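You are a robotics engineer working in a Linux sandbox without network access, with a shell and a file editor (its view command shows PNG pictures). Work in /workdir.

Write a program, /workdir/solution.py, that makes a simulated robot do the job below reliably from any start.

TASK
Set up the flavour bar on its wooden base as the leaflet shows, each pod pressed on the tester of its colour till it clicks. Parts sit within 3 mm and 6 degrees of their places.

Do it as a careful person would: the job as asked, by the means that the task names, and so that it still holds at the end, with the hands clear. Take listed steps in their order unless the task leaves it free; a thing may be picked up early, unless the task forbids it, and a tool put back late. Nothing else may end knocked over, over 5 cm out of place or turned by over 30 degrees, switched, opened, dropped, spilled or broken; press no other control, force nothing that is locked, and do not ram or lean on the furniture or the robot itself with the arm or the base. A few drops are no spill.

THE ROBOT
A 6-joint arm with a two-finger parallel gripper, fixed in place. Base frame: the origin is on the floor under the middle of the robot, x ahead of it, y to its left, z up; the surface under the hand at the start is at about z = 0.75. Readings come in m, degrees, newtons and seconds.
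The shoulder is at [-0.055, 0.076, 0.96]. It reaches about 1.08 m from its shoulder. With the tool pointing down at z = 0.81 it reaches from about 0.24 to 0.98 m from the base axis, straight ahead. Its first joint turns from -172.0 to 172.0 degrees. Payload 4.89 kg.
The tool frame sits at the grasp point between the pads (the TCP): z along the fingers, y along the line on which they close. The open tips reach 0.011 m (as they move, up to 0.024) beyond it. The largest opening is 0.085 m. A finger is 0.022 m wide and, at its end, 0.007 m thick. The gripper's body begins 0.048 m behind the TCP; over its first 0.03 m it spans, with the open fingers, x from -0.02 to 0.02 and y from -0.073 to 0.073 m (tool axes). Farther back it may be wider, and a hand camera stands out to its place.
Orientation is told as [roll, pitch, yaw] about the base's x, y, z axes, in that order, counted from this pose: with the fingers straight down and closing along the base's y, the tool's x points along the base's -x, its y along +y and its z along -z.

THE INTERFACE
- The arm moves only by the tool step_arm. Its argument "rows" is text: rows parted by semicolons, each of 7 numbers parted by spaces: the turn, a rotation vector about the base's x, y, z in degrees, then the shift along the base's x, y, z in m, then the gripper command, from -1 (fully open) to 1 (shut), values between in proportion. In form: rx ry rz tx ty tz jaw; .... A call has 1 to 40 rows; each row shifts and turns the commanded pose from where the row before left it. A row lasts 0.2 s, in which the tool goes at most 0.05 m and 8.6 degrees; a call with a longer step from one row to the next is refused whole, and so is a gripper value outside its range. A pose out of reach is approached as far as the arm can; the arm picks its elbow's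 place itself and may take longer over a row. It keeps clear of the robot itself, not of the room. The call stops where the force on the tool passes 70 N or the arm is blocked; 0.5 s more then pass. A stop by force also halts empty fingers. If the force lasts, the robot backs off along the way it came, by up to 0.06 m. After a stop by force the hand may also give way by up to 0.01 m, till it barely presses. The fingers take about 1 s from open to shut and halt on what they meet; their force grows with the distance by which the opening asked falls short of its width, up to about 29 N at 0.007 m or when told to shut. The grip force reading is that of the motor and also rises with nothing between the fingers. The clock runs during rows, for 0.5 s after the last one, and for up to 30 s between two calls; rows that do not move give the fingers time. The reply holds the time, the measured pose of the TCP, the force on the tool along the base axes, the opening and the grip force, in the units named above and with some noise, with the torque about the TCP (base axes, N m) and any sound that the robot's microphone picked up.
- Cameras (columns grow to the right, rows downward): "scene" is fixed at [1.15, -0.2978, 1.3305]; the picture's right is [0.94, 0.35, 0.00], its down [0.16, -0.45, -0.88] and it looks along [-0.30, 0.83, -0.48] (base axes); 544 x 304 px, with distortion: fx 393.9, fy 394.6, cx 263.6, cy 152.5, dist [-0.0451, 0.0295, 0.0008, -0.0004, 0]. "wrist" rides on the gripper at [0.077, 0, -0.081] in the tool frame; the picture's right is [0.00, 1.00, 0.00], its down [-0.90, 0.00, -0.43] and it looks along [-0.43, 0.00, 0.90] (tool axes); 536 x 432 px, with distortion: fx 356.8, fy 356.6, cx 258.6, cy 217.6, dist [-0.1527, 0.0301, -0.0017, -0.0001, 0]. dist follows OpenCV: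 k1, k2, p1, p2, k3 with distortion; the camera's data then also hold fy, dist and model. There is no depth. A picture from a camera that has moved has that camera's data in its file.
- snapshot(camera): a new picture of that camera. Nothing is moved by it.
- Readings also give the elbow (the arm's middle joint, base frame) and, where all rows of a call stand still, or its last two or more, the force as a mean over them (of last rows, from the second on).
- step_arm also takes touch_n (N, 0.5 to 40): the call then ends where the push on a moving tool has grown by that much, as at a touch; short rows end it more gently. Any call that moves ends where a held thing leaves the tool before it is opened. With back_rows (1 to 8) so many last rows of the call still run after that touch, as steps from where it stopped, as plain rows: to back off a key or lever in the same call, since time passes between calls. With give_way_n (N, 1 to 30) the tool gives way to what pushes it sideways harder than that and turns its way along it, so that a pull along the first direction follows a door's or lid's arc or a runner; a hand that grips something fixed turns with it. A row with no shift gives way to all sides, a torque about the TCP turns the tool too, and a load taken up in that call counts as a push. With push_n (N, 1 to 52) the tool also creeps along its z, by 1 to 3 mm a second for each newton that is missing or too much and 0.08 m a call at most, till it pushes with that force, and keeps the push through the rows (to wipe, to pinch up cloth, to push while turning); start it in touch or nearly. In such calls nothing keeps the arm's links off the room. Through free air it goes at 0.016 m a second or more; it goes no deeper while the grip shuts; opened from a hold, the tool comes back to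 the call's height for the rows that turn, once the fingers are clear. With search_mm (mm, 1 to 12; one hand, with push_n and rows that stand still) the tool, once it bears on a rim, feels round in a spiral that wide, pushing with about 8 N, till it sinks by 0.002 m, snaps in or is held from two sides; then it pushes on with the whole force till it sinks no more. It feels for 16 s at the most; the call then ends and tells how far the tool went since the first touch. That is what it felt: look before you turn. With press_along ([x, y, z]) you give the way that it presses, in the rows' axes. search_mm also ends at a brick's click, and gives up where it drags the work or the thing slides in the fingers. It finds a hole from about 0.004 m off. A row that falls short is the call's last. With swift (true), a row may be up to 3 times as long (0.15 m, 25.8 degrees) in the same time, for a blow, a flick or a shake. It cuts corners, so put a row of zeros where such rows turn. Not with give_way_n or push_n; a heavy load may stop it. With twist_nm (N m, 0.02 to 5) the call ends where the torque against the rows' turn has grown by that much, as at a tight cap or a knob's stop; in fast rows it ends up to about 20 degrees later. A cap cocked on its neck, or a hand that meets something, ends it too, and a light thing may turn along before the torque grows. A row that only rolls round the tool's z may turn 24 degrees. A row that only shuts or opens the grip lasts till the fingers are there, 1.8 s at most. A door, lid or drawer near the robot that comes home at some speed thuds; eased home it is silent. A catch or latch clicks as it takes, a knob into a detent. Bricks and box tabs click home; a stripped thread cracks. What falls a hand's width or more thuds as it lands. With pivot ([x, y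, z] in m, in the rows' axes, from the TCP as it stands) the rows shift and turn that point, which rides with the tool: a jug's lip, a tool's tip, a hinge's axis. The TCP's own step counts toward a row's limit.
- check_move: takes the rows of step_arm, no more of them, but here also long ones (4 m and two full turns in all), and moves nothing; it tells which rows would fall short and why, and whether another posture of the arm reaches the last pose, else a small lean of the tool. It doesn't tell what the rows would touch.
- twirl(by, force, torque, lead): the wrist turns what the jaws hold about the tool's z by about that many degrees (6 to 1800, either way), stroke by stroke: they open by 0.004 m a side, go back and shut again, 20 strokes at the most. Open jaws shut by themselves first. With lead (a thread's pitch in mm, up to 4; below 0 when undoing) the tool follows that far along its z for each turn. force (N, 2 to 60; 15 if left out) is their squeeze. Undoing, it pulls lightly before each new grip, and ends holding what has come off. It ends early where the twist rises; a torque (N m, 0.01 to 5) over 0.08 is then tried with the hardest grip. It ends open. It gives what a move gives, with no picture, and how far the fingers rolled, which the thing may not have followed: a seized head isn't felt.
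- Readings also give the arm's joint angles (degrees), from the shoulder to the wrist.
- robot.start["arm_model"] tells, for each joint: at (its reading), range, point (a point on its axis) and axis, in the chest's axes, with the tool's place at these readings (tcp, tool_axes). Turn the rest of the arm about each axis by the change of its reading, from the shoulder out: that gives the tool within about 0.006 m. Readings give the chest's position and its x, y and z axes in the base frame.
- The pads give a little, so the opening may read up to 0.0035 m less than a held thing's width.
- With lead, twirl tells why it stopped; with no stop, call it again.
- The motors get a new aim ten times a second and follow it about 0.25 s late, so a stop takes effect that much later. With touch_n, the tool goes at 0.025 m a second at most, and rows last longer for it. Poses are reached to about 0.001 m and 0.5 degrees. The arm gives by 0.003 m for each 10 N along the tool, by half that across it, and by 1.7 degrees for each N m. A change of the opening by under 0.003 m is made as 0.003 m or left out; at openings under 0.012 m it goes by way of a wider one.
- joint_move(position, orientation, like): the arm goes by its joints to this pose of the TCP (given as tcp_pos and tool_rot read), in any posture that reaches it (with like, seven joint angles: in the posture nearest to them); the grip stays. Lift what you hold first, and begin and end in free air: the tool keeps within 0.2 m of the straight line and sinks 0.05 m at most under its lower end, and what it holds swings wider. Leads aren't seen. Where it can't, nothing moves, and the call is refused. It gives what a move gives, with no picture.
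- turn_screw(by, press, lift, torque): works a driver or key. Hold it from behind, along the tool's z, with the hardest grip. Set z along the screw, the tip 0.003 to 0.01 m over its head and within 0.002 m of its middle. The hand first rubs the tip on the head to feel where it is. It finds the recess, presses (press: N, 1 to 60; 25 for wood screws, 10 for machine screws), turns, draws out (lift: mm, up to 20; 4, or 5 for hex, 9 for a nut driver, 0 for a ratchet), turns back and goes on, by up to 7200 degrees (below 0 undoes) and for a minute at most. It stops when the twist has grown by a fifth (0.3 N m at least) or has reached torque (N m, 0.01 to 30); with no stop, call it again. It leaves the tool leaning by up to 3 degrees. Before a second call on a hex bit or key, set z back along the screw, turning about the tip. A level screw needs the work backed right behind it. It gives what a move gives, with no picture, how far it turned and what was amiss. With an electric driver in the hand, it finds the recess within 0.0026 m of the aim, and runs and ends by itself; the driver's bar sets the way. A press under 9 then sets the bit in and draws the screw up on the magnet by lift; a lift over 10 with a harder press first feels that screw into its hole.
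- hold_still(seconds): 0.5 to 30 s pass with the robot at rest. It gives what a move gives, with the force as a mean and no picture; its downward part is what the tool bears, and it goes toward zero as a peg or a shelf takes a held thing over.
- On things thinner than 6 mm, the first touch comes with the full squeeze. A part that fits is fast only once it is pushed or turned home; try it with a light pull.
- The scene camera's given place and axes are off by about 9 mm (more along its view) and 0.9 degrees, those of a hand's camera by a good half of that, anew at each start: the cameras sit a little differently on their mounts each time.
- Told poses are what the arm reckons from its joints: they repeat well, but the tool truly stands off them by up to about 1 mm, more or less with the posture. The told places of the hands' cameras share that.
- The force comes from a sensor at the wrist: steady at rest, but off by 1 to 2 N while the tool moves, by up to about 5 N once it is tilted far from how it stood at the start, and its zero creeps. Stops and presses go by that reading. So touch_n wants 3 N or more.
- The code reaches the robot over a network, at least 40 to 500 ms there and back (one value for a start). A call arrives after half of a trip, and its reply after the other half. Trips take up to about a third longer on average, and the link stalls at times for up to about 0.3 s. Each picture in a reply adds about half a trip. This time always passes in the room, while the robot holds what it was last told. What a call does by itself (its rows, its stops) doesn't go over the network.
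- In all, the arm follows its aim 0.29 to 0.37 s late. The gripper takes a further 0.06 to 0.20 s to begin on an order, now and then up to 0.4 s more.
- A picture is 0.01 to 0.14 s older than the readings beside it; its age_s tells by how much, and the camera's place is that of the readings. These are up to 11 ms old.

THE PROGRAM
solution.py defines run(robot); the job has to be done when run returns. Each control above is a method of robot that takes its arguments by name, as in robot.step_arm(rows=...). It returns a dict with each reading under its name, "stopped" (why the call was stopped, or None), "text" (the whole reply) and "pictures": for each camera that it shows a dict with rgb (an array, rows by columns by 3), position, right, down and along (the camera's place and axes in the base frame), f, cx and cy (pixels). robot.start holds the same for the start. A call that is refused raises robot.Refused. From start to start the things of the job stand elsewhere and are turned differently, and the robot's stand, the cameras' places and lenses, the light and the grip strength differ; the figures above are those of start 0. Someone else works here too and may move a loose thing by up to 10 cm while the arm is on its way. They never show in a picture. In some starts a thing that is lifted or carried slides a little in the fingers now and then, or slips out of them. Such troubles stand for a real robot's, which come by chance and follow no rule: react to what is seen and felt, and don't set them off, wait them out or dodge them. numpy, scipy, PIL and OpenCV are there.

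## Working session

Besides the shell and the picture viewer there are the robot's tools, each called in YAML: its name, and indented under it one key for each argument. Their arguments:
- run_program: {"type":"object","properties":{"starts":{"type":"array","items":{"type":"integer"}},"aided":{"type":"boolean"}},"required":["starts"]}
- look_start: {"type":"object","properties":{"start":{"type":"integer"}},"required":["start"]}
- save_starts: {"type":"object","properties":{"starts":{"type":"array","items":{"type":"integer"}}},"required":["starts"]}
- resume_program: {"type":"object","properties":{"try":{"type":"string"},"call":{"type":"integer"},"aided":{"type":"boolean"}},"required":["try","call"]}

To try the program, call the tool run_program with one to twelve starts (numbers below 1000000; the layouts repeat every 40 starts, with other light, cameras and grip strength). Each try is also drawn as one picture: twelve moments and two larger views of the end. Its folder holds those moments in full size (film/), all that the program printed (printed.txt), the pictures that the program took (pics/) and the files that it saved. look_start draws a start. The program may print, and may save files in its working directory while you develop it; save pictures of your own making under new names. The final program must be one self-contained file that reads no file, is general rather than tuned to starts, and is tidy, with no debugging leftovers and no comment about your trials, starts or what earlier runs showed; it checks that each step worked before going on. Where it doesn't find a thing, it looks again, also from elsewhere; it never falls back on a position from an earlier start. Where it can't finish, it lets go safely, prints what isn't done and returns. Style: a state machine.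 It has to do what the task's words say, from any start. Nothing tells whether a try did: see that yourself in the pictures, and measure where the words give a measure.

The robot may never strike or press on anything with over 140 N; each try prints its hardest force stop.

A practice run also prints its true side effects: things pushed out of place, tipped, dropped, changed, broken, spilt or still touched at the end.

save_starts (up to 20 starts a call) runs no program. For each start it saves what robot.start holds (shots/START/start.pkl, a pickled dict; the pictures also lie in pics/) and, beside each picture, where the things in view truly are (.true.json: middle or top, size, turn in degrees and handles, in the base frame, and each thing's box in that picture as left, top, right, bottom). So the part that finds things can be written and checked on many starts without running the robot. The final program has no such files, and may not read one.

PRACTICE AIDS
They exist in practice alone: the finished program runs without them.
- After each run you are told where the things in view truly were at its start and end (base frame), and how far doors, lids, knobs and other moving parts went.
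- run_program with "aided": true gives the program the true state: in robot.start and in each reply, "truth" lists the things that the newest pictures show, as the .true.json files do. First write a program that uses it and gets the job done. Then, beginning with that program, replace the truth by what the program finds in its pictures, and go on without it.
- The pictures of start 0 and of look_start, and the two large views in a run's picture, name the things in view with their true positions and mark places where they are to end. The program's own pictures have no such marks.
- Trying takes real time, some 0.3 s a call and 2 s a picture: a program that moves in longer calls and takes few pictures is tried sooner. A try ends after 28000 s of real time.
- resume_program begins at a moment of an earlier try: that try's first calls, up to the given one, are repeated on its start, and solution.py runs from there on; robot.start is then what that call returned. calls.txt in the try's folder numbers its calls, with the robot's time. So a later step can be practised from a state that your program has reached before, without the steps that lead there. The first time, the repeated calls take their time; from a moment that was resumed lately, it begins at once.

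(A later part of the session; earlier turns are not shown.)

```bash
cd /workdir; cat src/p4_scene.py src/p5_arm.py; cat dev/plantest.py dev/tail.py build.sh
```

```text
# ------------------------------------------------------------------ knowing where things are

SEEN = 0.45  # the share of a thing's edges that has to agree with the picture

# How far a pose may be off, along and about its three axes.
GUESSED = (0.007, 0.007, 0.004, 1.0, 1.0, 2.5)
TRACKED = (0.002, 0.002, 0.001, 0.2, 0.2, 1.0)
SOCKETED = (0.0007, 0.0005, 0.0005, 1.0, 1.0, 1.0)
RELEASED = (0.001, 0.001, 0.004, 1.5, 1.5, 1.5)
LYING = (0.002, 0.002, 0.0015, 3.0, 3.0, 4.0)
STILL = (0.001, 0.001, 0.0007, 1.0, 1.0, 2.0)
GRIPPED = (0.0005, 0.0006, 0.0004, 0.3, 0.5, 0.3)
SLID = (0.004, 0.0006, 0.004, 0.3, 6.0, 0.3)
SLIPPING = (0.008, 0.0006, 0.008, 0.3, 14.0, 0.3)


class Scene:
    """The things of the job, and what the pictures tell about their poses."""

    def __init__(self):
        self.lens = Lens()
        self.hand, self.base = Thing("hand"), Thing("base")
        self.racks = [Thing("tester rack"), Thing("plate rack")]
        self.parts = [Thing(kind, flavour) for kind in ("plate", "tester", "pod") for flavour in FLAVOURS]
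        self.parts += [Thing("post"), Thing("post"), Thing("header")]
        self.things = [self.hand, self.base] + self.racks + self.parts
        for rack in self.racks:
            for socket in rack.sockets:
                if socket.kind != "pod":
                    stand_in = Thing(socket.kind)
                    stand_in.put(stand_in.seat(socket), rack, socket)
                    self.things.append(stand_in)

    def riders(self, holder):
        return [t for t in self.things if t.holder is holder]

    def refine(self, views, thing, spread, frame=None):
        """Fit a thing's pose anew. False, with nothing changed, if the pictures don't show it there."""
        result = fit(views, thing, self.things, spread, frame)
        if result.score >= SEEN:
            thing.pose = result.pose
        return result.score >= SEEN

    def discover(self, view, holder, centre, radius):
        """Look for the base or a rack, in any place and turn, round a point."""
        best, best_merit = holder.local, 0.0
        holder.put(self.rest(holder))
        for likeliness, T in candidates(view, holder, self.things, holder.pose, centre, radius):
            holder.put(T)
            result = fit([view], holder, self.things, GUESSED)
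            holder.put(result.pose)
            shown = colour_match(view, holder, self.things)
            merit = result.score + shown + 0.5 * likeliness
            if result.score >= SEEN and result.count >= 25 and shown > 0.35 and merit > best_merit:
                best, best_merit = result.pose, merit
        holder.put(best)
        return best_merit > 0

    def free_sockets(self, kind, holders):
        return [(holder, socket) for holder in holders if holder.known for socket in holder.sockets
                if socket.kind == kind and socket not in [t.socket for t in self.riders(holder)]]

    def seek(self, views, part, shunned=()):
        """Look for a part in the free sockets of its kind and anywhere else, but not at the shunned poses."""
        options = []
        holders = [t for t in self.things if t.known and t.root is not self.hand]
        for holder, socket in self.free_sockets(part.kind, holders):
            part.put(part.seat(socket), holder, socket)
            if max(colour_match(view, part, self.things) for view in views) > 0.35:
                result = fit(views, part, self.things, RELEASED, self.foot(part))
                part.pose = result.pose
                if result.score >= SEEN:
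                    options.append((self.evidence(views, part, result) + 0.8 * result.score, part.local, holder, socket))
        part.put(None)
        for merit, T in sightings(views, part, self.things):
            if merit > 0.45 and not any(apart(T, S)[0] < 0.006 for S in shunned):
                part.put(T)
                result = self.turn_right(views, part)
                if result.score >= SEEN:
                    options.append((self.evidence(views, part, result) + merit, part.pose, None, None))
        part.put(*max(options, key=lambda option: option[0], default=(0.0, None))[1:])
        return part.known

    def evidence(self, views, part, result):
        """How much speaks for a fitted part: its edges, its colours and its marks."""
        marks = sum(right_way_up(view, part, self.things) for view in views)
        colours = np.mean([colour_match(view, part, self.things) for view in views])
        return result.score + 0.5 * colours + np.clip(marks, -0.2, 0.2)

    def rest(self, holder):
        """The pose of the base or a rack on the mat, unturned at the origin."""
        return shift(0, 0, TABLE_Z + MAT + holder.boxes[0].size[2])

    def confirm(self, view, holder):
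        """Fit the base or a rack anew where it was. The racks stand level on the mat."""
        if holder in self.racks:
            T = holder.pose
            holder.pose = shift(*T[:2, 3], 0) @ turn("z", heading(T[:, 0])) @ self.rest(holder)
        return self.refine([view], holder, TRACKED)

    def track(self, view, holder):
        """Find the base or a rack again, where it was or near there."""
        return self.confirm(view, holder) or (
            self.discover(view, holder, holder.pose[:2, 3], 0.13) and self.confirm(view, holder))

    def take_stock(self, view, rack):
        """Tell by colour which part stands in which of the rack's sockets."""
        stand_ins = [t for t in self.riders(rack) if t not in self.parts]
        matches = []
        for socket in rack.sockets:
            others = [t for t in self.things if t.socket is not socket]
            for k, part in enumerate(self.parts):
                if part.kind == socket.kind and not part.known:
                    probe = Thing(part.kind, part.flavour)
                    probe.put(probe.seat(socket), rack, socket)
                    matches.append((colour_match(view, probe, others + [probe]), k, socket))
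        for stand_in in stand_ins:
            self.things.remove(stand_in)
        for match, k, socket in sorted(matches, reverse=True):
            part = self.parts[k]
            if match > 0.25 and not part.known and socket not in [t.socket for t in self.riders(rack)]:
                part.put(part.seat(socket), rack, socket)

    def foot(self, part):
        return part.pose @ shift(0, 0, 0.006 - part.size[2] / 2)

    def refine_socketed(self, views, part, spread=SOCKETED):
        """Fit a part that stands in a socket, where it has a little play."""
        part.local = part.seat(part.socket) @ turn("z", 180 * (part.local[0, 0] < 0))
        return self.refine(views, part, spread, self.foot(part))

    def turn_right(self, views, part):
        """Fit a loose part, and tell apart its like sides and its two ends."""
        start, middle = part.pose, shift(part.boxes[0].centre)
        quarter = {"plate": "y", "pod": "x", "post": "z"}.get(part.kind)
        results = []
        for side, end in itertools.product((0, 90) if quarter else (0,), (0, 180)):
            part.pose = start @ middle @ turn(quarter or "z", side) @ turn("y", end) @ inv(middle)
            result = fit(views, part, self.things, LYING, shift(start[:3, 3]))
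            part.pose = result.pose
            upright = 0.0 if part.kind == "pod" else 0.05 * result.pose[2, 2]
            results.append((self.evidence(views, part, result) + upright, result))
        best = max(results, key=lambda r: r[0])[1]
        part.pose = best.pose
        return best

    def refine_held(self, view, part, suspect=False):
        """Fit the part in the fingers, in case it has slid."""
        firm, slid = (fit([view], part, self.things, spread, view.tool) for spread in (GRIPPED, SLID))
        best = slid if slid.score > firm.score + (0.04 if suspect else 0.1) else firm
        if best.score < SEEN:
            best = fit([view], part, self.things, SLIPPING, view.tool)
            best = best._replace(score=best.score - 0.2)
        if best.score >= SEEN:
            part.pose = best.pose
        return best.score >= SEEN


# ------------------------------------------------------------------ moving


class Trouble(Exception):
    """A step did not go as planned."""


class Arm:
    """Sends rows to the robot and keeps count of the pose that it has been told."""

    def __init__(self, robot):
        self.robot, self.reply = robot, robot.start
        self.aim, self.jaw = self.pose, 1 - 2 * self.opening / MAX_OPENING
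        self.heard = ""

    @property
    def pose(self):
        T = shift(np.array(self.reply["tcp_pos"], float))
        T[:3, :3] = Rotation.from_euler("xyz", self.reply["tool_rot"], degrees=True).as_matrix()
        return T @ DOWN_TOOL

    @property
    def opening(self):
        return max(0.0, self.reply["gripper_width"])

    def follow(self, poses, **options):
        """Go through the poses, one a row. True if the call ran to its end."""
        for first in range(0, len(poses), 40):
            rows = []
            for T in poses[first:first + 40]:
                rows.append(np.r_[untwist(T @ inv(self.aim))[3:], T[:3, 3] - self.aim[:3, 3], np.clip(self.jaw, -1, 1)])
                self.aim = rigid(T)
            text = ";".join(" ".join(f"{v:.6f}" for v in row) for row in rows)
            self.reply = self.robot.step_arm(rows=text, **options)
            self.heard += " " + str(self.reply.get("heard", ""))
            if self.reply["stopped"] or any(key.startswith("out of reach") for key in self.reply):
                self.aim = self.pose
                return False
        return True

    def settle(self):
        """In free air the arm stands where it was told: correct the count by the reading."""
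        error = untwist(inv(self.aim) @ self.pose)
        lost = np.linalg.norm(error[:3]) > 0.002 or np.linalg.norm(error[3:]) > 1
        self.aim = self.aim @ twist(error * (1.0 if lost else 0.3))

    def travel(self, legs):
        poses = [T for leg in legs for T in leg[1:] + leg[-1:]]
        if not self.follow(poses):
            raise Trouble(self.reply["stopped"] or "a pose was out of reach")
        self.settle()

    def glide(self, goal, step=0.012):
        self.travel([line(self.aim, goal, step)])

    def feel(self, goal, force, step=0.003):
        """Go straight on until the goal or a touch. True at a touch."""
        start = self.aim
        if self.follow(line(start, goal, step)[1:], touch_n=force):
            return False
        way = unit(goal[:3, 3] - start[:3, 3])
        if self.reply["stopped"] and "as much as was asked" in self.reply["stopped"]:
            self.aim = shift(way * (way @ (self.pose[:3, 3] - start[:3, 3]))) @ start
        return True

    def push(self, poses, force, direction):
        """Go through the poses while pressing along a direction."""
        self.follow(poses, push_n=force, press_along=[float(v) for v in direction])
        self.aim = self.pose

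    def set_opening(self, opening):
        self.jaw = 1 - 2 * opening / MAX_OPENING
        self.follow([self.aim])

    def snapshot(self, lens):
        picture = self.robot.snapshot(camera="wrist")["pictures"]["wrist"]
        return View(picture, lens, self.pose, self.opening)


import sys;sys.path.insert(0,'/workdir')
from sol import *
import json,pickle,time
class R:
    def __init__(s,n): s.start=pickle.load(open(f'/workdir/shots/{n}/start.pkl','rb'))
def world(s):
    j=Job(R(s)); sc=j.scene
    t=json.load(open(f'/workdir/shots/{s}/pics/000_scene.true.json'))['things']; T={x['name']:x for x in t}
    P=lambda n,z=None:shift(*T[n]['centre'][:2],T[n]['centre'][2] if z is None else z)@turn('z',T[n]['yaw'])
    A,B=sc.racks; sc.base.put(P('flavour bar base',0.776))
    A.put(P('cherry tester',0.771)@shift(-0.023,-0.03,0)); B.put(P('header board',0.771)@shift(0,-0.058,0))
    del sc.things[19:]
    def st(p,h,k): sk=[x for x in h.sockets if x.kind==p.kind][k]; p.put(p.seat(sk),h,sk)
    for k,p in enumerate(sc.parts):
        if p.kind=='plate': st(p,B,'mctv'.index(p.name[0]))
        elif p.kind=='tester': st(p,A,'vtcm'.index(p.name[0]))
        elif p.kind=='post': st(p,B,k-12)
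        elif p.kind=='header': st(p,B,0)
        elif p.name in T:
            if T[p.name]['tilt']==0: st(p,A,int(round(apply(inv(A.pose),T[p.name]['centre'])[0]/0.046+1.5)))
            else: p.put(P(p.name)@turn('x',T[p.name]['tilt']))
    return j
def carry(j,p,out):
    pl=j.planner; sc=j.scene; j.part=p; c=sc.base.pose[:3,3]*(1,1,0); spot=c-0.24*unit(c)+UP*TABLE_Z; tag=''
    for n in range(4):
        r=pl.plan(p,j.homes(p)+j.rack_stops(p))
        if p.socket is None and r is None: r=pl.plan(p,j.table_stops(p,spot))
        if r is None:
            if p.socket is None:
                d=pl.drags(p); tag+='DRAG '
                if d: p.pose=shift(d[0])@p.pose; continue
            tag+='FAIL'; break
        T=leaning(p,r.grasp.lean); tool=T@r.grasp.local; d=p.socket.depth if p.socket else 0; G=r.goal.pose
        a=shift(T[:3,2]*(d+HOVER+0.004) if d else UP*0.015)@tool; sc.hand.put(a); p.put(inv(r.grasp.local),sc.hand)
        path=pl.path(a,shift((G[:3,2] if r.goal.socket else UP)*(r.goal.depth+HOVER))@G@r.grasp.local,r.grasp.width,p)
        p.put(r.goal.local,r.goal.holder,r.goal.socket); home=j.at_home(p)
        if r.cost>2.5 or path is None or not home or tag: tag+='%d/%d%s%s%s(%.0f) '%(tilt_of(-tool[:3,2]),tilt_of(-(G@r.grasp.local)[:3,2]),'' if home else 'R' if r.goal.socket else 'T','F' if home and r.goal.local[0,0]<0 and p.kind not in('pod','post') else '','NOPATH' if path is None else '',r.cost)
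        if home: break
    else: tag+='LOOP'
    h,sk=j.places[p]; p.put(p.seat(sk),h,sk)
    if tag: out.append(p.name[0]+p.kind[:3]+':'+tag)
if __name__=='__main__':
  for s in map(int,sys.argv[1:]):
    j=world(s); out=[]; t0=time.time()
    for p in sorted(j.scene.parts,key=lambda p:(ORDER.index(p.kind),p.socket is None)):
        if p.known: carry(j,p,out)
    print(s,'%.0fs'%(time.time()-t0),'|'.join(out),flush=True)


# ---- development wrapper
import pickle as _pickle, traceback as _tb, sys as _sys, time as _time
np.set_printoptions(suppress=True,precision=1,linewidth=200)
_K=np.array([1e3,1e3,1e3,1,1,1])
import builtins as _b
_LOG=[None]; _REPLAY=[False]
def print(*a,file=None):
    t=' '.join(map(str,a))
    if _LOG[0]: _LOG[0].write(t+'\n'); _LOG[0].flush()
    if not _LOG[0] or not t.startswith('  '): _b.print(t)
class _Rec:
    def __init__(s,r): s.r=r; s.start=r.start; s.Refused=r.Refused; s.log=[('start',{},r.start)]
    def __getattr__(s,n):
        def f(**kw):
            try: out=getattr(s.r,n)(**kw)
            except s.Refused as e: s.log.append((n,kw,{'refused':str(e)})); raise
            s.log.append((n,kw,out))
            if out.get('heard') or (out.get('stopped') and 'as much as' not in out['stopped']): print('     !![%d] heard=%s stopped=%s'%(len(s.log)-1,out.get('heard'),out.get('stopped')))
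            for k in out:
                if k.startswith('out of reach'): print('     !![%d] %s %s'%(len(s.log)-1,k,out[k]))
            return out
        return f
_R=[None]; _QUIET=[0]
_fit=fit
def fit(views,thing,things,spread,frame=None):
    r=_fit(views,thing,things,spread,frame); F=thing.pose if frame is None else frame
    if not _QUIET[0]: print('       fit %-14s %.2f n%d'%(thing.name,r.score,r.count),untwist(inv(F)@r.pose@inv(thing.pose)@F)*_K)
    return r
def _wrap(cls,name,before=None,after=None):
    f=getattr(cls,name)
    def g(s,*a,**k):
        if before: before(s,*a)
        out=f(s,*a,**k)
        if after: after(s,out,*a)
        return out
    g.__name__=name; setattr(cls,name,g)
_STATES='survey calibrate take_stock locate search inspect choose_grasp choose_stop drag approach grasp carry aim lay insert release check judge press recover set_down review retire'.split()
for _n in _STATES:
    if hasattr(Job,_n): _wrap(Job,_n,lambda s,n=_n:print('  [%d] %s %s'%(len(_R[0].log),n.upper(),s.part.name if s.part else '')))
def _q(d): _QUIET[0]+=d
_wrap(Scene,'discover',lambda s,*a:_q(1),lambda s,o,v,t,*a:(_q(-1),print('       discover',t.name,o,t.pose[:3,3]*1e3 if o else '')))
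_wrap(Scene,'seek',lambda s,*a:_q(1),lambda s,o,v,t,*a:(_q(-1),print('       seek',t.name,o,*((t.pose[:3,3]*1e3,'up',t.pose[2,:3]*10,t.holder and t.holder.name) if o else ()))))
_wrap(Scene,'take_stock',None,lambda s,o,v,r:print('       stock',[(t.name,round(t.socket.x*1e3)) for t in s.riders(r)]))
_wrap(Job,'calibrate',None,lambda s,o:print('       mount',s.scene.lens.mount*_K,'base',s.scene.base.pose[:3,3]*1e3))
def _plan(s,o):
    p=s.plan
    if p: print('       plan cost %.1f w%.0f open%.0f tilt %.0f/%.0f lean %s at'%(p.cost,p.grasp.width*1e3,p.opening*1e3,tilt_of(-(s.part.pose@p.grasp.local)[:3,2]),tilt_of(-(p.goal.pose@p.grasp.local)[:3,2]),max(p.grasp.lean,key=abs)),p.grasp.local[:3,3]*1e3,'goal',p.goal.holder and p.goal.holder.name,'flip' if p.goal.socket and p.goal.local[0,0]<0 else '')
_wrap(Job,'approach',lambda s:_plan(s,0))
_J=[None]
def _feel(s,o,goal,force,*a):
    j=_J[0]; x=''
    if j.held and j.goal is not None:
        home,axis=j.way_in(); x='short %.1f of %.1f'%(1e3*axis@(s.pose[:3,3]-home[:3,3]),j.goal.depth*1e3)
    print('       feel',force,o,'left %.1f'%(1e3*apart(s.pose,goal)[0]),x,'F',s.reply['contact_force'])
_wrap(Arm,'feel',None,_feel)
_wrap(Arm,'push',None,lambda s,o,p,f,d:print('       push',f,'moved',(s.pose[:3,3]-p[0][:3,3])*1e3,'F',s.reply['contact_force']))
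_wrap(Arm,'set_opening',None,lambda s,o,w:print('       grip %.1f'%(s.opening*1e3)) if w==0 else None)
def run(robot):
    if not _REPLAY[0]: _LOG[0]=open('trace.txt','w')
    r=_R[0]=_Rec(robot); t0=_time.process_time()
    try: _J[0]=Job(r); _J[0].run()
    except Exception: print(_tb.format_exc()); print('CRASH')
    finally:
        print('calls',len(r.log),'pics',sum(n=='snapshot' for n,_,_ in r.log),'cpu %.0f'%(_time.process_time()-t0),'clock',_J[0].arm.reply['clock'])
        if not _REPLAY[0]: _pickle.dump(r.log,open('rec.pkl','wb'))
#!/bin/bash
cd /workdir; cat src/p*.py > sol.py; cp sol.py solution.py
[ "$1" = debug ] && cat dev/tail.py >> solution.py
exit 0
```

```bash
cd /workdir; cat src/p3a_vision.py
```

```text
# ------------------------------------------------------------------ vision

HUES = {"menthol": (201, 0.75), "cherry": (14, 0.8), "vanilla": (-80, 0.75),
        "tobacco": (-38, 0.33), "wood": (-54, 0.3)}  # direction and least length of the chroma
GROOVES = [(x, 0.0, 0.0775, 0.007, 0.005) for x in (-0.0055, 0.0055)]
MARKS = {"plate": (1, 0.009), "tester": (1, 0.006), "post": (0, 0.058), "header": (1, -0.0235)}  # face, height

Edges = namedtuple("Edges", "points outward along looks weights")
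Fit = namedtuple("Fit", "pose score count")


def ramp(x, low, high):
    return np.clip((x - low) / (high - low), 0, 1)


def chroma(rgb):
    logs = np.log(np.maximum(rgb, 0) + 0.05)
    return logs[..., 0] - logs[..., 1], logs[..., 2] - logs[..., 1]


def likeness(rgb, look):
    """How much colours look like a material, from 0 to 1. The table top is (1, 1, 1)."""
    u, v = chroma(rgb)
    light = rgb.mean(-1)
    if look == "flavour":
        return np.max([likeness(rgb, f) for f in FLAVOURS], 0)
    if look in HUES:
        hue, length = HUES[look]
        off = abs((np.degrees(np.arctan2(v, u)) - hue + 180) % 360 - 180)
        return ramp(np.hypot(u, v), 0.3 * length, length) * ramp(off, 38, 16)
    if look == "black":
        return ramp(rgb.max(-1), 0.55, 0.28)
    neutral = ramp(np.hypot(u, v), 0.4, 0.2)
    if look == "grey":
        return neutral * ramp(light, 0.95, 0.72) * ramp(light, 0.1, 0.22)
    return neutral * ramp(light, 0.35, 0.7)


def contrast(a, b):
    """How much two colours differ, in all and in tint alone, and how bright they are."""
    scale = np.maximum(a, b).max(-1) + 0.1
    tint = np.hypot(*np.subtract(chroma(a), chroma(b)))
    return np.hypot(np.linalg.norm(a - b, axis=-1) / scale, 0.7 * tint), tint, scale


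class Lens:
    """What stays the same from picture to picture: the camera's mount and its white."""

    def __init__(self):
        self.mount = np.zeros(6)
        self.white = None


class View:
    """One picture, with its camera and the hand as it stood."""

    def __init__(self, picture, lens, tool, opening):
        self.lens, self.tool, self.opening = lens, tool, opening
        axes = np.array([picture[k] for k in ("right", "down", "along", "position")], float)
        self.told = rigid(np.vstack([axes.T, (0, 0, 0, 1)]))
        self.focal = np.array([picture["f"], picture.get("fy", picture["f"])])
        self.centre = np.array([picture["cx"], picture["cy"]])
        self.distortion = np.array(picture.get("dist", np.zeros(5)), float)
        raw = np.asarray(picture["rgb"], np.float32)
        self.shape = np.array(raw.shape[1::-1])
        pixels = raw[::4, ::4].reshape(-1, 3) + 1
        light = pixels.mean(1)
        bright = pixels[(light >= np.median(light)) & (pixels.max(1) < 254)]
        if lens.white is None:
            lens.white = np.median(bright / bright.mean(1, keepdims=True), 0)
        neutral = np.hypot(*chroma(pixels / lens.white / 150)) < 0.25
        level = np.percentile(light[neutral] if neutral.any() else light, 75)
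        self.rgb = (raw / (lens.white * level)).astype(np.float32)

    @property
    def pose(self):
        return self.told @ twist(self.lens.mount)

    def project(self, points, camera=None):
        q = apply(inv(self.pose if camera is None else camera), points)
        xy = np.clip(q[..., :2] / np.maximum(q[..., 2:], 1e-3), -1.3, 1.3)
        x, y = xy[..., 0], xy[..., 1]
        k1, k2, p1, p2, k3 = self.distortion
        r2 = x * x + y * y
        radial = 1 + r2 * (k1 + r2 * (k2 + r2 * k3))
        bent = np.stack([x * radial + 2 * p1 * x * y + p2 * (r2 + 2 * x * x),
                         y * radial + 2 * p2 * x * y + p1 * (r2 + 2 * y * y)], -1)
        return bent * self.focal + self.centre

    def within(self, pixels, border=4):
        return ((pixels > border) & (pixels < self.shape - 1 - border)).all(-1)

    def sample(self, pixels, image=None):
        pixels = pixels.astype(np.float32)
        return cv2.remap(self.rgb if image is None else image, pixels[..., 0], pixels[..., 1],
                         cv2.INTER_CUBIC, borderMode=cv2.BORDER_REPLICATE)

    def hand(self, grown=0.0012):
        """The fingers' boxes, a little larger than they are except between the pads."""
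        return [(self.tool @ shift(0, np.sign(T[1, 3]) * grown, 0) @ T, half + grown)
                for T, half in hand_solids(self.opening)[:8]]

    def hidden(self, points, solids):
        """Which of the points lie behind one of the boxes."""
        T, half = stack(solids)
        if not len(T):
            return np.zeros(len(points), bool)
        start = np.einsum("pmi,mij->pmj", points[:, None] - T[:, :3, 3], T[:, :3, :3])
        ray = np.einsum("pi,mij->pmj", self.pose[:3, 3] - points, T[:, :3, :3]) + 1e-12
        a, b = (-half - start) / ray, (half - start) / ray
        enter, leave = np.minimum(a, b).max(-1), np.maximum(a, b).min(-1)
        return ((enter < leave) & (leave > 0) & (enter < 1)).any(1)

    def cover(self, solids):
        """The pixels that the boxes take up."""
        mask = np.zeros(self.shape[::-1], np.uint8)
        grid = np.array(list(itertools.product(np.linspace(-1, 1, 3), repeat=3)))
        for T, half in solids:
            points = apply(T, grid * half)
            if apply(inv(self.pose), points)[:, 2].min() > 0.01:
                cv2.fillConvexPoly(mask, cv2.convexHull(np.rint(self.project(points)).astype(np.int32)), 1)
        return mask

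    def ground(self, xs, ys, z, blind=None):
        """The picture laid out on a level plane, and where that is truly seen."""
        gx, gy = np.meshgrid(xs, ys)
        pixels = self.project(np.stack([gx, gy, np.full_like(gx, z)], -1))
        blind = self.cover(self.hand()) if blind is None else blind
        return self.sample(pixels), self.within(pixels, 1) & (self.sample(pixels, blind) == 0)


def outline(thing, things, eye, spacing):
    """Points on the thing's outline and on the rims of its open holes, in its own frame."""
    rows = []

    def add(middle, length, out, along, look, weight):
        n = int(np.clip(length / spacing, 1, 24))
        rows.extend((middle + ((k + 0.5) / n - 0.5) * length * along, out, along, look, weight * max(1, 4 / n))
                    for k in range(n))

    axes = np.eye(3)
    for b in thing.boxes:
        inner = b.size / 2 - b.radius
        for k, s, t in itertools.product(range(3), (-1, 1), (-1, 1)):
            i, j = (k + 1) % 3, (k + 2) % 3
            corner = b.centre + s * inner[i] * axes[i] + t * inner[j] * axes[j]
            to_eye = eye - corner
            facing = np.array([s * to_eye[i], t * to_eye[j]]) / np.linalg.norm(to_eye)
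            length = max(2 * inner[k] - 0.0015, 0.001)
            out = unit(np.cross(axes[k], to_eye))
            out = out * np.sign(out @ (s * axes[i] + t * axes[j]))
            if facing.prod() < 0:
                on_table = thing.kind in HOLDERS and corner[2] < b.centre[2]
                add(corner + b.radius * out, length, out, axes[k], b.look, 0.3 if on_table else 1.0)
            elif facing.min() > 0.15 and b.size[k] < 0.005:
                add(corner, length, out, axes[k], "crease", 0.7)
    taken = [t.socket for t in things if t.holder is thing]
    holes = [(s.x, s.y, s.z) + s.mouth for s in thing.sockets
             if s not in taken and (s.z == 0 or s.kind == "pod")]
    for x, y, z, *size in holes + (GROOVES if thing.kind == "post" else []):
        for k, s in itertools.product((0, 1), (-1, 1)):
            rim = np.array([x, y, z]) + s * size[1 - k] / 2 * axes[1 - k]
            if eye[2] - z > 0.25 * np.linalg.norm(eye - rim):
                near = (eye - rim)[1 - k] * s > 0
                weight = (1.0 if near else 0.6) * min(1.0, max(size[k] / spacing, 2) / 4)
                add(rim, size[k] - 0.002, s * axes[1 - k], axes[k], "hole", weight)
    return rows


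def edges_of(view, thing, things):
    """The visible edge points of a thing and of all that rides on it, in the thing's frame."""
    eye = view.pose[:3, 3]
    present = [t for t in things if t.known]
    parts = [[] for _ in Edges._fields]
    for member in (t for t in present if t.rides_on(thing)):
        T = member.pose
        rows = outline(member, present, apply(inv(T), eye), 0.005 if member.kind in HOLDERS else 0.0025)
        if not rows:
            continue
        points, outward, along, looks, weights = (np.array(c) for c in zip(*rows))
        world = apply(T, points)
        beside = world + 0.001 * outward @ T[:3, :3].T
        others = [(P, half - 0.0003) for t in present if t is not member for P, half in t.solids()]
        own = [(P, half - 0.6 * b.radius - 0.0003) for (P, half), b in zip(member.solids(), member.boxes)]
        seen = (view.within(view.project(world)) & ~view.hidden(world, others + own)
                & ~view.hidden(beside, view.hand() + others))
        rel = inv(thing.pose) @ T
        columns = (apply(rel, points), outward @ rel[:3, :3].T, along @ rel[:3, :3].T, looks,
                   weights * (1.0 if member is thing else 0.5))
        for part, column in zip(parts, columns):
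            part.append(column[seen])
    return Edges(*(np.concatenate(p) for p in parts)) if parts[0] else None


class Profiles:
    """The picture across each predicted edge point: how edge-like it is at each offset."""

    STEP = 0.5

    def __init__(self, view, edges, T, reach):
        self.view, self.edges = view, edges
        world = apply(T, edges.points)
        self.pixels = view.project(world)
        tangent = unit(view.project(world + 1e-3 * edges.along @ T[:3, :3].T) - self.pixels)
        self.normals = np.c_[-tangent[:, 1], tangent[:, 0]]
        out = view.project(world + 1e-3 * edges.outward @ T[:3, :3].T) - self.pixels
        self.normals *= np.where((out * self.normals).sum(1) < 0, -1, 1)[:, None]
        steps = np.arange(-np.ceil(reach) - 2.5, np.ceil(reach) + 2.6, self.STEP)
        spots = self.pixels[:, None] + self.normals[:, None] * steps[:, None]
        colours = np.maximum(sum(view.sample(spots + k * tangent[:, None]) for k in (-1, 0, 1)) / 3, 0)
        inner = (colours[:, :-10] + colours[:, 1:-9] + colours[:, 2:-8] + colours[:, 3:-7]) / 4
        outer = (colours[:, 10:] + colours[:, 9:-1] + colours[:, 8:-2] + colours[:, 7:-3]) / 4
        self.offsets = steps[5:-5]
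        step, tint, scale = contrast(inner, outer)
        self.response = np.zeros_like(step)
        self.blends = np.zeros(len(step))  # how much the thing's own colour goes on beyond the edge
        for look in set(edges.looks):
            k = edges.looks == look
            strength, fitting = step[k], 1.0
            if look == "hole":
                strength = np.maximum((outer[k] - inner[k]).sum(-1), 0) / 1.7 / scale[k]
            elif look == "crease":
                fitting = ramp(tint[k], 0.8, 0.4)
            else:
                within, beyond = likeness(inner[k], look), likeness(outer[k], look)
                fitting = (0.08 + 0.92 * within) * (1 - 0.4 * beyond)
                if look in ("grey", "white"):
                    self.blends[k] = np.minimum(within, beyond)[:, len(self.offsets) // 2]
            self.response[k] = fitting * strength ** 2 / (strength ** 2 + 0.18 ** 2) * (0.8 + 0.2 * strength)
        self.slack = np.maximum(1.0, 0.0005 * view.focal[0] / np.linalg.norm(world - view.pose[:3, 3], axis=1))
        # Lenses blur in linear light, so that is where the true edge is steepest.
        linear = colours ** 2.2
        self.slope = np.linalg.norm((linear[:, 6:-4] - linear[:, 4:-6]) / (linear.mean(1, keepdims=True) + 0.02), axis=-1)

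    def misfit(self, T, spots, camera=None):
        pixels = self.view.project(apply(T, self.edges.points), camera)
        return ((pixels - spots) * self.normals).sum(1)

    def locate(self, width):
        """The best edge near each point: its pixel, and how much to trust it."""
        rows = np.arange(len(self.pixels))
        peak = (self.response * np.exp(-0.5 * (self.offsets / width) ** 2)).argmax(1)
        index = np.arange(len(self.offsets))
        near = abs(index - peak[:, None]) <= 3
        j = np.clip((self.slope * near).argmax(1), 1, len(index) - 2)
        a, b, c = (self.slope[rows, j + k] for k in (-1, 0, 1))
        summit = (b >= a) & (b >= c)
        offset = self.offsets[j] + summit * self.STEP * (a - c) / (2 * (a - 2 * b + c) - 1e-9)
        return self.pixels + self.normals * offset[:, None], self.response[rows, peak] * summit, offset


def fit(views, thing, things, spread, frame=None):
    """Fit a thing's pose to pictures. spread is how far off it may be, along and about frame's axes."""
    start, kept = thing.pose, thing.local
    frame = start if frame is None else frame
    spread = np.array(spread, float)
    random = np.random.default_rng(0)

    def posed(x):
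        return frame @ twist(x * spread) @ inv(frame) @ start

    def profiles(x, reach):
        thing.pose = T = posed(x)
        found = [(v, edges_of(v, thing, things)) for v in views]
        thing.local = kept
        found = [Profiles(v, e, T, reach) for v, e in found if e is not None and len(e.points)]
        slopes = [np.stack([p.misfit(posed(x + 0.01 * d), p.pixels) / 0.01 for d in np.eye(6)], 1)
                  for p in found]
        return found, np.concatenate(slopes + [np.zeros((0, 6))])

    x = np.zeros(6)
    found, J = profiles(x, 1)
    if len(J) < 8:
        return Fit(start, 0.0, len(J))
    scatter = np.percentile(np.linalg.norm(J, axis=1), 90)
    for share in [s for s in (1.0, 0.35, 0.12) if s * scatter > 0.7]:
        found, J = profiles(x, min(3 * share * scatter, 45) + 2)
        if len(J) < 8:
            break
        response = np.concatenate([p.response * p.edges.weights[:, None] for p in found]).astype(np.float32)
        blur = max(1.0, 0.35 * share * scatter)
        response = cv2.dilate(response, np.ones((1, 2 * int(blur) + 1), np.uint8))
        response = cv2.GaussianBlur(response, (0, 1), blur)
        steps = np.r_[np.zeros((1, 6)), random.normal(size=(2500, 6)) * share * 1.2]
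        for narrow in (0.3, 0.1, None):
            index = np.rint(steps @ J.T / Profiles.STEP).astype(int) + response.shape[1] // 2
            scores = response[np.arange(len(J)), np.clip(index, 0, response.shape[1] - 1)].mean(1)
            steps = steps[np.argsort(-scores + 0.004 * ((x + steps) ** 2).sum(1))[:10]]
            if narrow:
                steps = np.r_[steps, np.repeat(steps, 80, 0) + random.normal(size=(800, 6)) * share * narrow]
        x = x + steps[0]
    for width in (2.0, 1.3, 1.0):
        found, J = profiles(x, 2 * width + 1)
        if len(J) < 8:
            return Fit(start, 0.0, len(J))
        trust, offset = (np.concatenate(c) for c in zip(*(p.locate(width)[1:] for p in found)))
        weights = np.concatenate([p.edges.weights for p in found])
        step = np.zeros(6)
        for _ in range(8):
            w = weights * trust / (1 + ((offset - J @ step) / (0.6 * width)) ** 2) ** 2
            information = J.T @ (J * w[:, None]) + np.eye(6)
            step = np.linalg.solve(information, J.T @ (w * offset) - x)
        x = x + step
    slack, blends = (np.concatenate(c) for c in zip(*((p.slack, p.blends) for p in found)))
    agrees = ramp(trust, 0.07, 0.27) * ramp(abs(offset - J @ step) / slack, 1.6, 0.8)
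    return Fit(posed(x), float(agrees @ weights / ((1 - 0.5 * blends * (1 - agrees)) @ weights)), len(J))


def colour_match(view, thing, things):
    """How well the thing's visible faces show their colours, from 0 to 1."""
    solids = [(P, half - 0.0003) for t in things if t.known for P, half in t.solids()] + view.hand()
    shown, seen = Counter(), Counter()
    for b in thing.boxes:
        eye = apply(inv(thing.pose), view.pose[:3, 3]) - b.centre
        points, weights = [], []
        for k, u, v in itertools.product(range(3), np.linspace(-0.85, 0.85, 7), np.linspace(-0.7, 0.7, 5)):
            points.append(b.centre + np.roll([np.sign(eye[k]), u, v], k) * b.size / 2)
            weights.append(b.size.prod() * max(0.0, abs(eye[k]) / b.size[k] - 0.5))
        world = apply(thing.pose, points)
        pixels = view.project(world)
        visible = np.array(weights) * (view.within(pixels) & ~view.hidden(world, solids))
        shown[b.look] += likeness(view.sample(pixels[None])[0], b.look) @ visible
        seen[b.look] += visible.sum() + 0.1 * sum(weights)
    own, *others = (float(shown[look] / seen[look]) for look in seen)
    return own * min([1.0] + [0.4 + match for match in others])


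def calibrate(views, poses, base, things):
    """Find the camera's mount and the base's pose from views in which the base was fitted."""
    lens = views[0].lens
    cameras = [v.pose for v in views]
    for width in (1.5, 1.0):
        sightings = []
        for view, T in zip(views, poses):
            base.pose = T
            p = Profiles(view, edges_of(view, base, things), T, 4)
            spots, trust, _ = p.locate(width)
            sightings.append((p, spots, np.sqrt(trust * p.edges.weights)))
        start = base.pose
        scale = np.array([0.004] * 3 + [0.6] * 3 + [0.02] * 3 + [3.0] * 3)

        def residuals(x):
            T = start @ twist(x[6:] * scale[6:])
            mount = twist(x[:6] * scale[:6])
            rows = [p.misfit(T, spots, p.view.told @ mount) * w for p, spots, w in sightings]
            return np.concatenate(rows + [x, [(T[2, 3] - TABLE_Z - 0.0255) / 0.002]])

        x = least_squares(residuals, np.r_[lens.mount / scale[:6], np.zeros(6)]).x
        x = least_squares(residuals, x, loss="soft_l1", f_scale=0.4).x
        lens.mount, base.pose = x[:6] * scale[:6], start @ twist(x[6:] * scale[6:])
        poses = [v.pose @ inv(camera) @ T for v, camera, T in zip(views, cameras, poses)]
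        cameras = [v.pose for v in views]
    return poses


def template(holder, things, rest):
    """Where, seen from above, which material should and should not be: rows of (points, look, weight)."""
    top = holder.boxes[0]
    grid = np.array(list(itertools.product(np.linspace(-1, 1, 10), np.linspace(-1, 1, 10), [0])))
    border = grid[abs(grid).max(1) == 1]
    rows = [(grid * 0.4 * top.size + top.centre * (1, 1, 0), top.look, 1.0),
            (border * (top.size / 2 + 0.012) + top.centre * (1, 1, 0), top.look, -0.7)]
    riders = [t for t in things if t is not holder and t.known and t.rides_on(holder)]
    coloured = [t for t in riders if t.boxes[0].look in FLAVOURS + ("flavour",)]
    for t in coloured:
        points = [(x * t.size[0], 0, z * t.size[2]) for x in (-0.3, 0, 0.3) for z in (0, 0.2, 0.4)]
        rows.append((apply(inv(holder.pose) @ t.pose, points), t.boxes[0].look, 1.5 / max(len(coloured), 3)))
    empty = [s for s in holder.sockets if s.z == 0 and s not in [t.socket for t in riders]]
    for s in empty:
        rows.append(([(s.x + x * s.mouth[0], s.y, 0) for x in (-0.3, 0, 0.3)], "hole", 1.2 / max(len(empty), 6)))
    return [(apply(rest, points), look, weight) for points, look, weight in rows]


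def candidates(view, holder, things, rest, centre, radius, count=3):
    """The likeliest poses of the base or a rack near a point; rest is its pose at the origin, unturned."""
    cell = 0.003
    rows = template(holder, things, rest)
    pad = int(max(np.linalg.norm(p[:, :2], axis=1).max() for p, _, _ in rows) / cell) + 2
    n = 2 * int(radius / cell) + 1
    ticks = (np.arange(n + 2 * pad) - pad - n // 2) * cell
    blind = view.cover(view.hand() + [s for t in things if t.known and not t.rides_on(holder) for s in t.solids()])
    planes, maps = {}, {}

    def layer(look, level):
        if level not in planes:
            planes[level] = view.ground(centre[0] + ticks, centre[1] + ticks, level * 0.004, blind)
        if (look, level) not in maps:
            rgb, seen = planes[level]
            if look == "hole":
                light = rgb.mean(-1)
                value = ramp(light / (cv2.morphologyEx(light, cv2.MORPH_CLOSE, np.ones((9, 9))) + 0.02), 0.85, 0.5)
            else:
                value = likeness(rgb, look)
            maps[look, level] = cv2.GaussianBlur(np.where(seen, value, 0.25).astype(np.float32), (0, 0), 0.8)
        return maps[look, level]

    best, best_yaw = np.full((n, n), -9.0, np.float32), np.zeros((n, n))
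    for yaw in range(0, 360, 4):
        total = np.zeros((n, n), np.float32)
        for points, look, weight in rows:
            for x, y, z in apply(turn("z", yaw), points):
                i, j = pad + int(round(y / cell)), pad + int(round(x / cell))
                total += np.float32(weight / len(points)) * layer(look, int(round(z / 0.004)))[i:i + n, j:j + n]
        best_yaw[total > best] = yaw
        best = np.maximum(best, total)
    found = []
    for _ in range(count):
        i, j = np.unravel_index(best.argmax(), best.shape)
        T = shift(centre[0] + ticks[pad + j], centre[1] + ticks[pad + i], 0) @ turn("z", best_yaw[i, j]) @ rest
        found.append((float(best[i, j]), T))
        cv2.circle(best, (int(j), int(i)), int(0.02 / cell), -9.0, -1)
    return found


def bare_spot(view, things, centre):
    """The point of plain table top near a point that has most room round it, and that room."""
    cell = 0.002
    ticks = np.arange(-100, 101) * cell
    blind = view.cover(view.hand(0.004) + [s for t in things if t.known for s in t.solids()])
    rgb, seen = view.ground(centre[0] + ticks, centre[1] + ticks, TABLE_Z, blind)
    rgb = cv2.GaussianBlur(np.maximum(rgb, 0), (0, 0), 0.8)
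    relief = cv2.morphologyEx(np.log(rgb.mean(-1) + 0.05), cv2.MORPH_GRADIENT, np.ones((3, 3)))
    plain = np.pad(seen & (likeness(rgb, "white") > 0.2) & (relief < 0.09), 1)
    room = cv2.distanceTransform(plain.astype(np.uint8), cv2.DIST_L2, 5)[1:-1, 1:-1] * cell
    i, j = np.unravel_index((np.minimum(room, 0.1) - 0.1 * np.hypot(ticks, ticks[:, None])).argmax(), room.shape)
    return np.array([centre[0] + ticks[j], centre[1] + ticks[i], TABLE_Z]), float(room[i, j])
```

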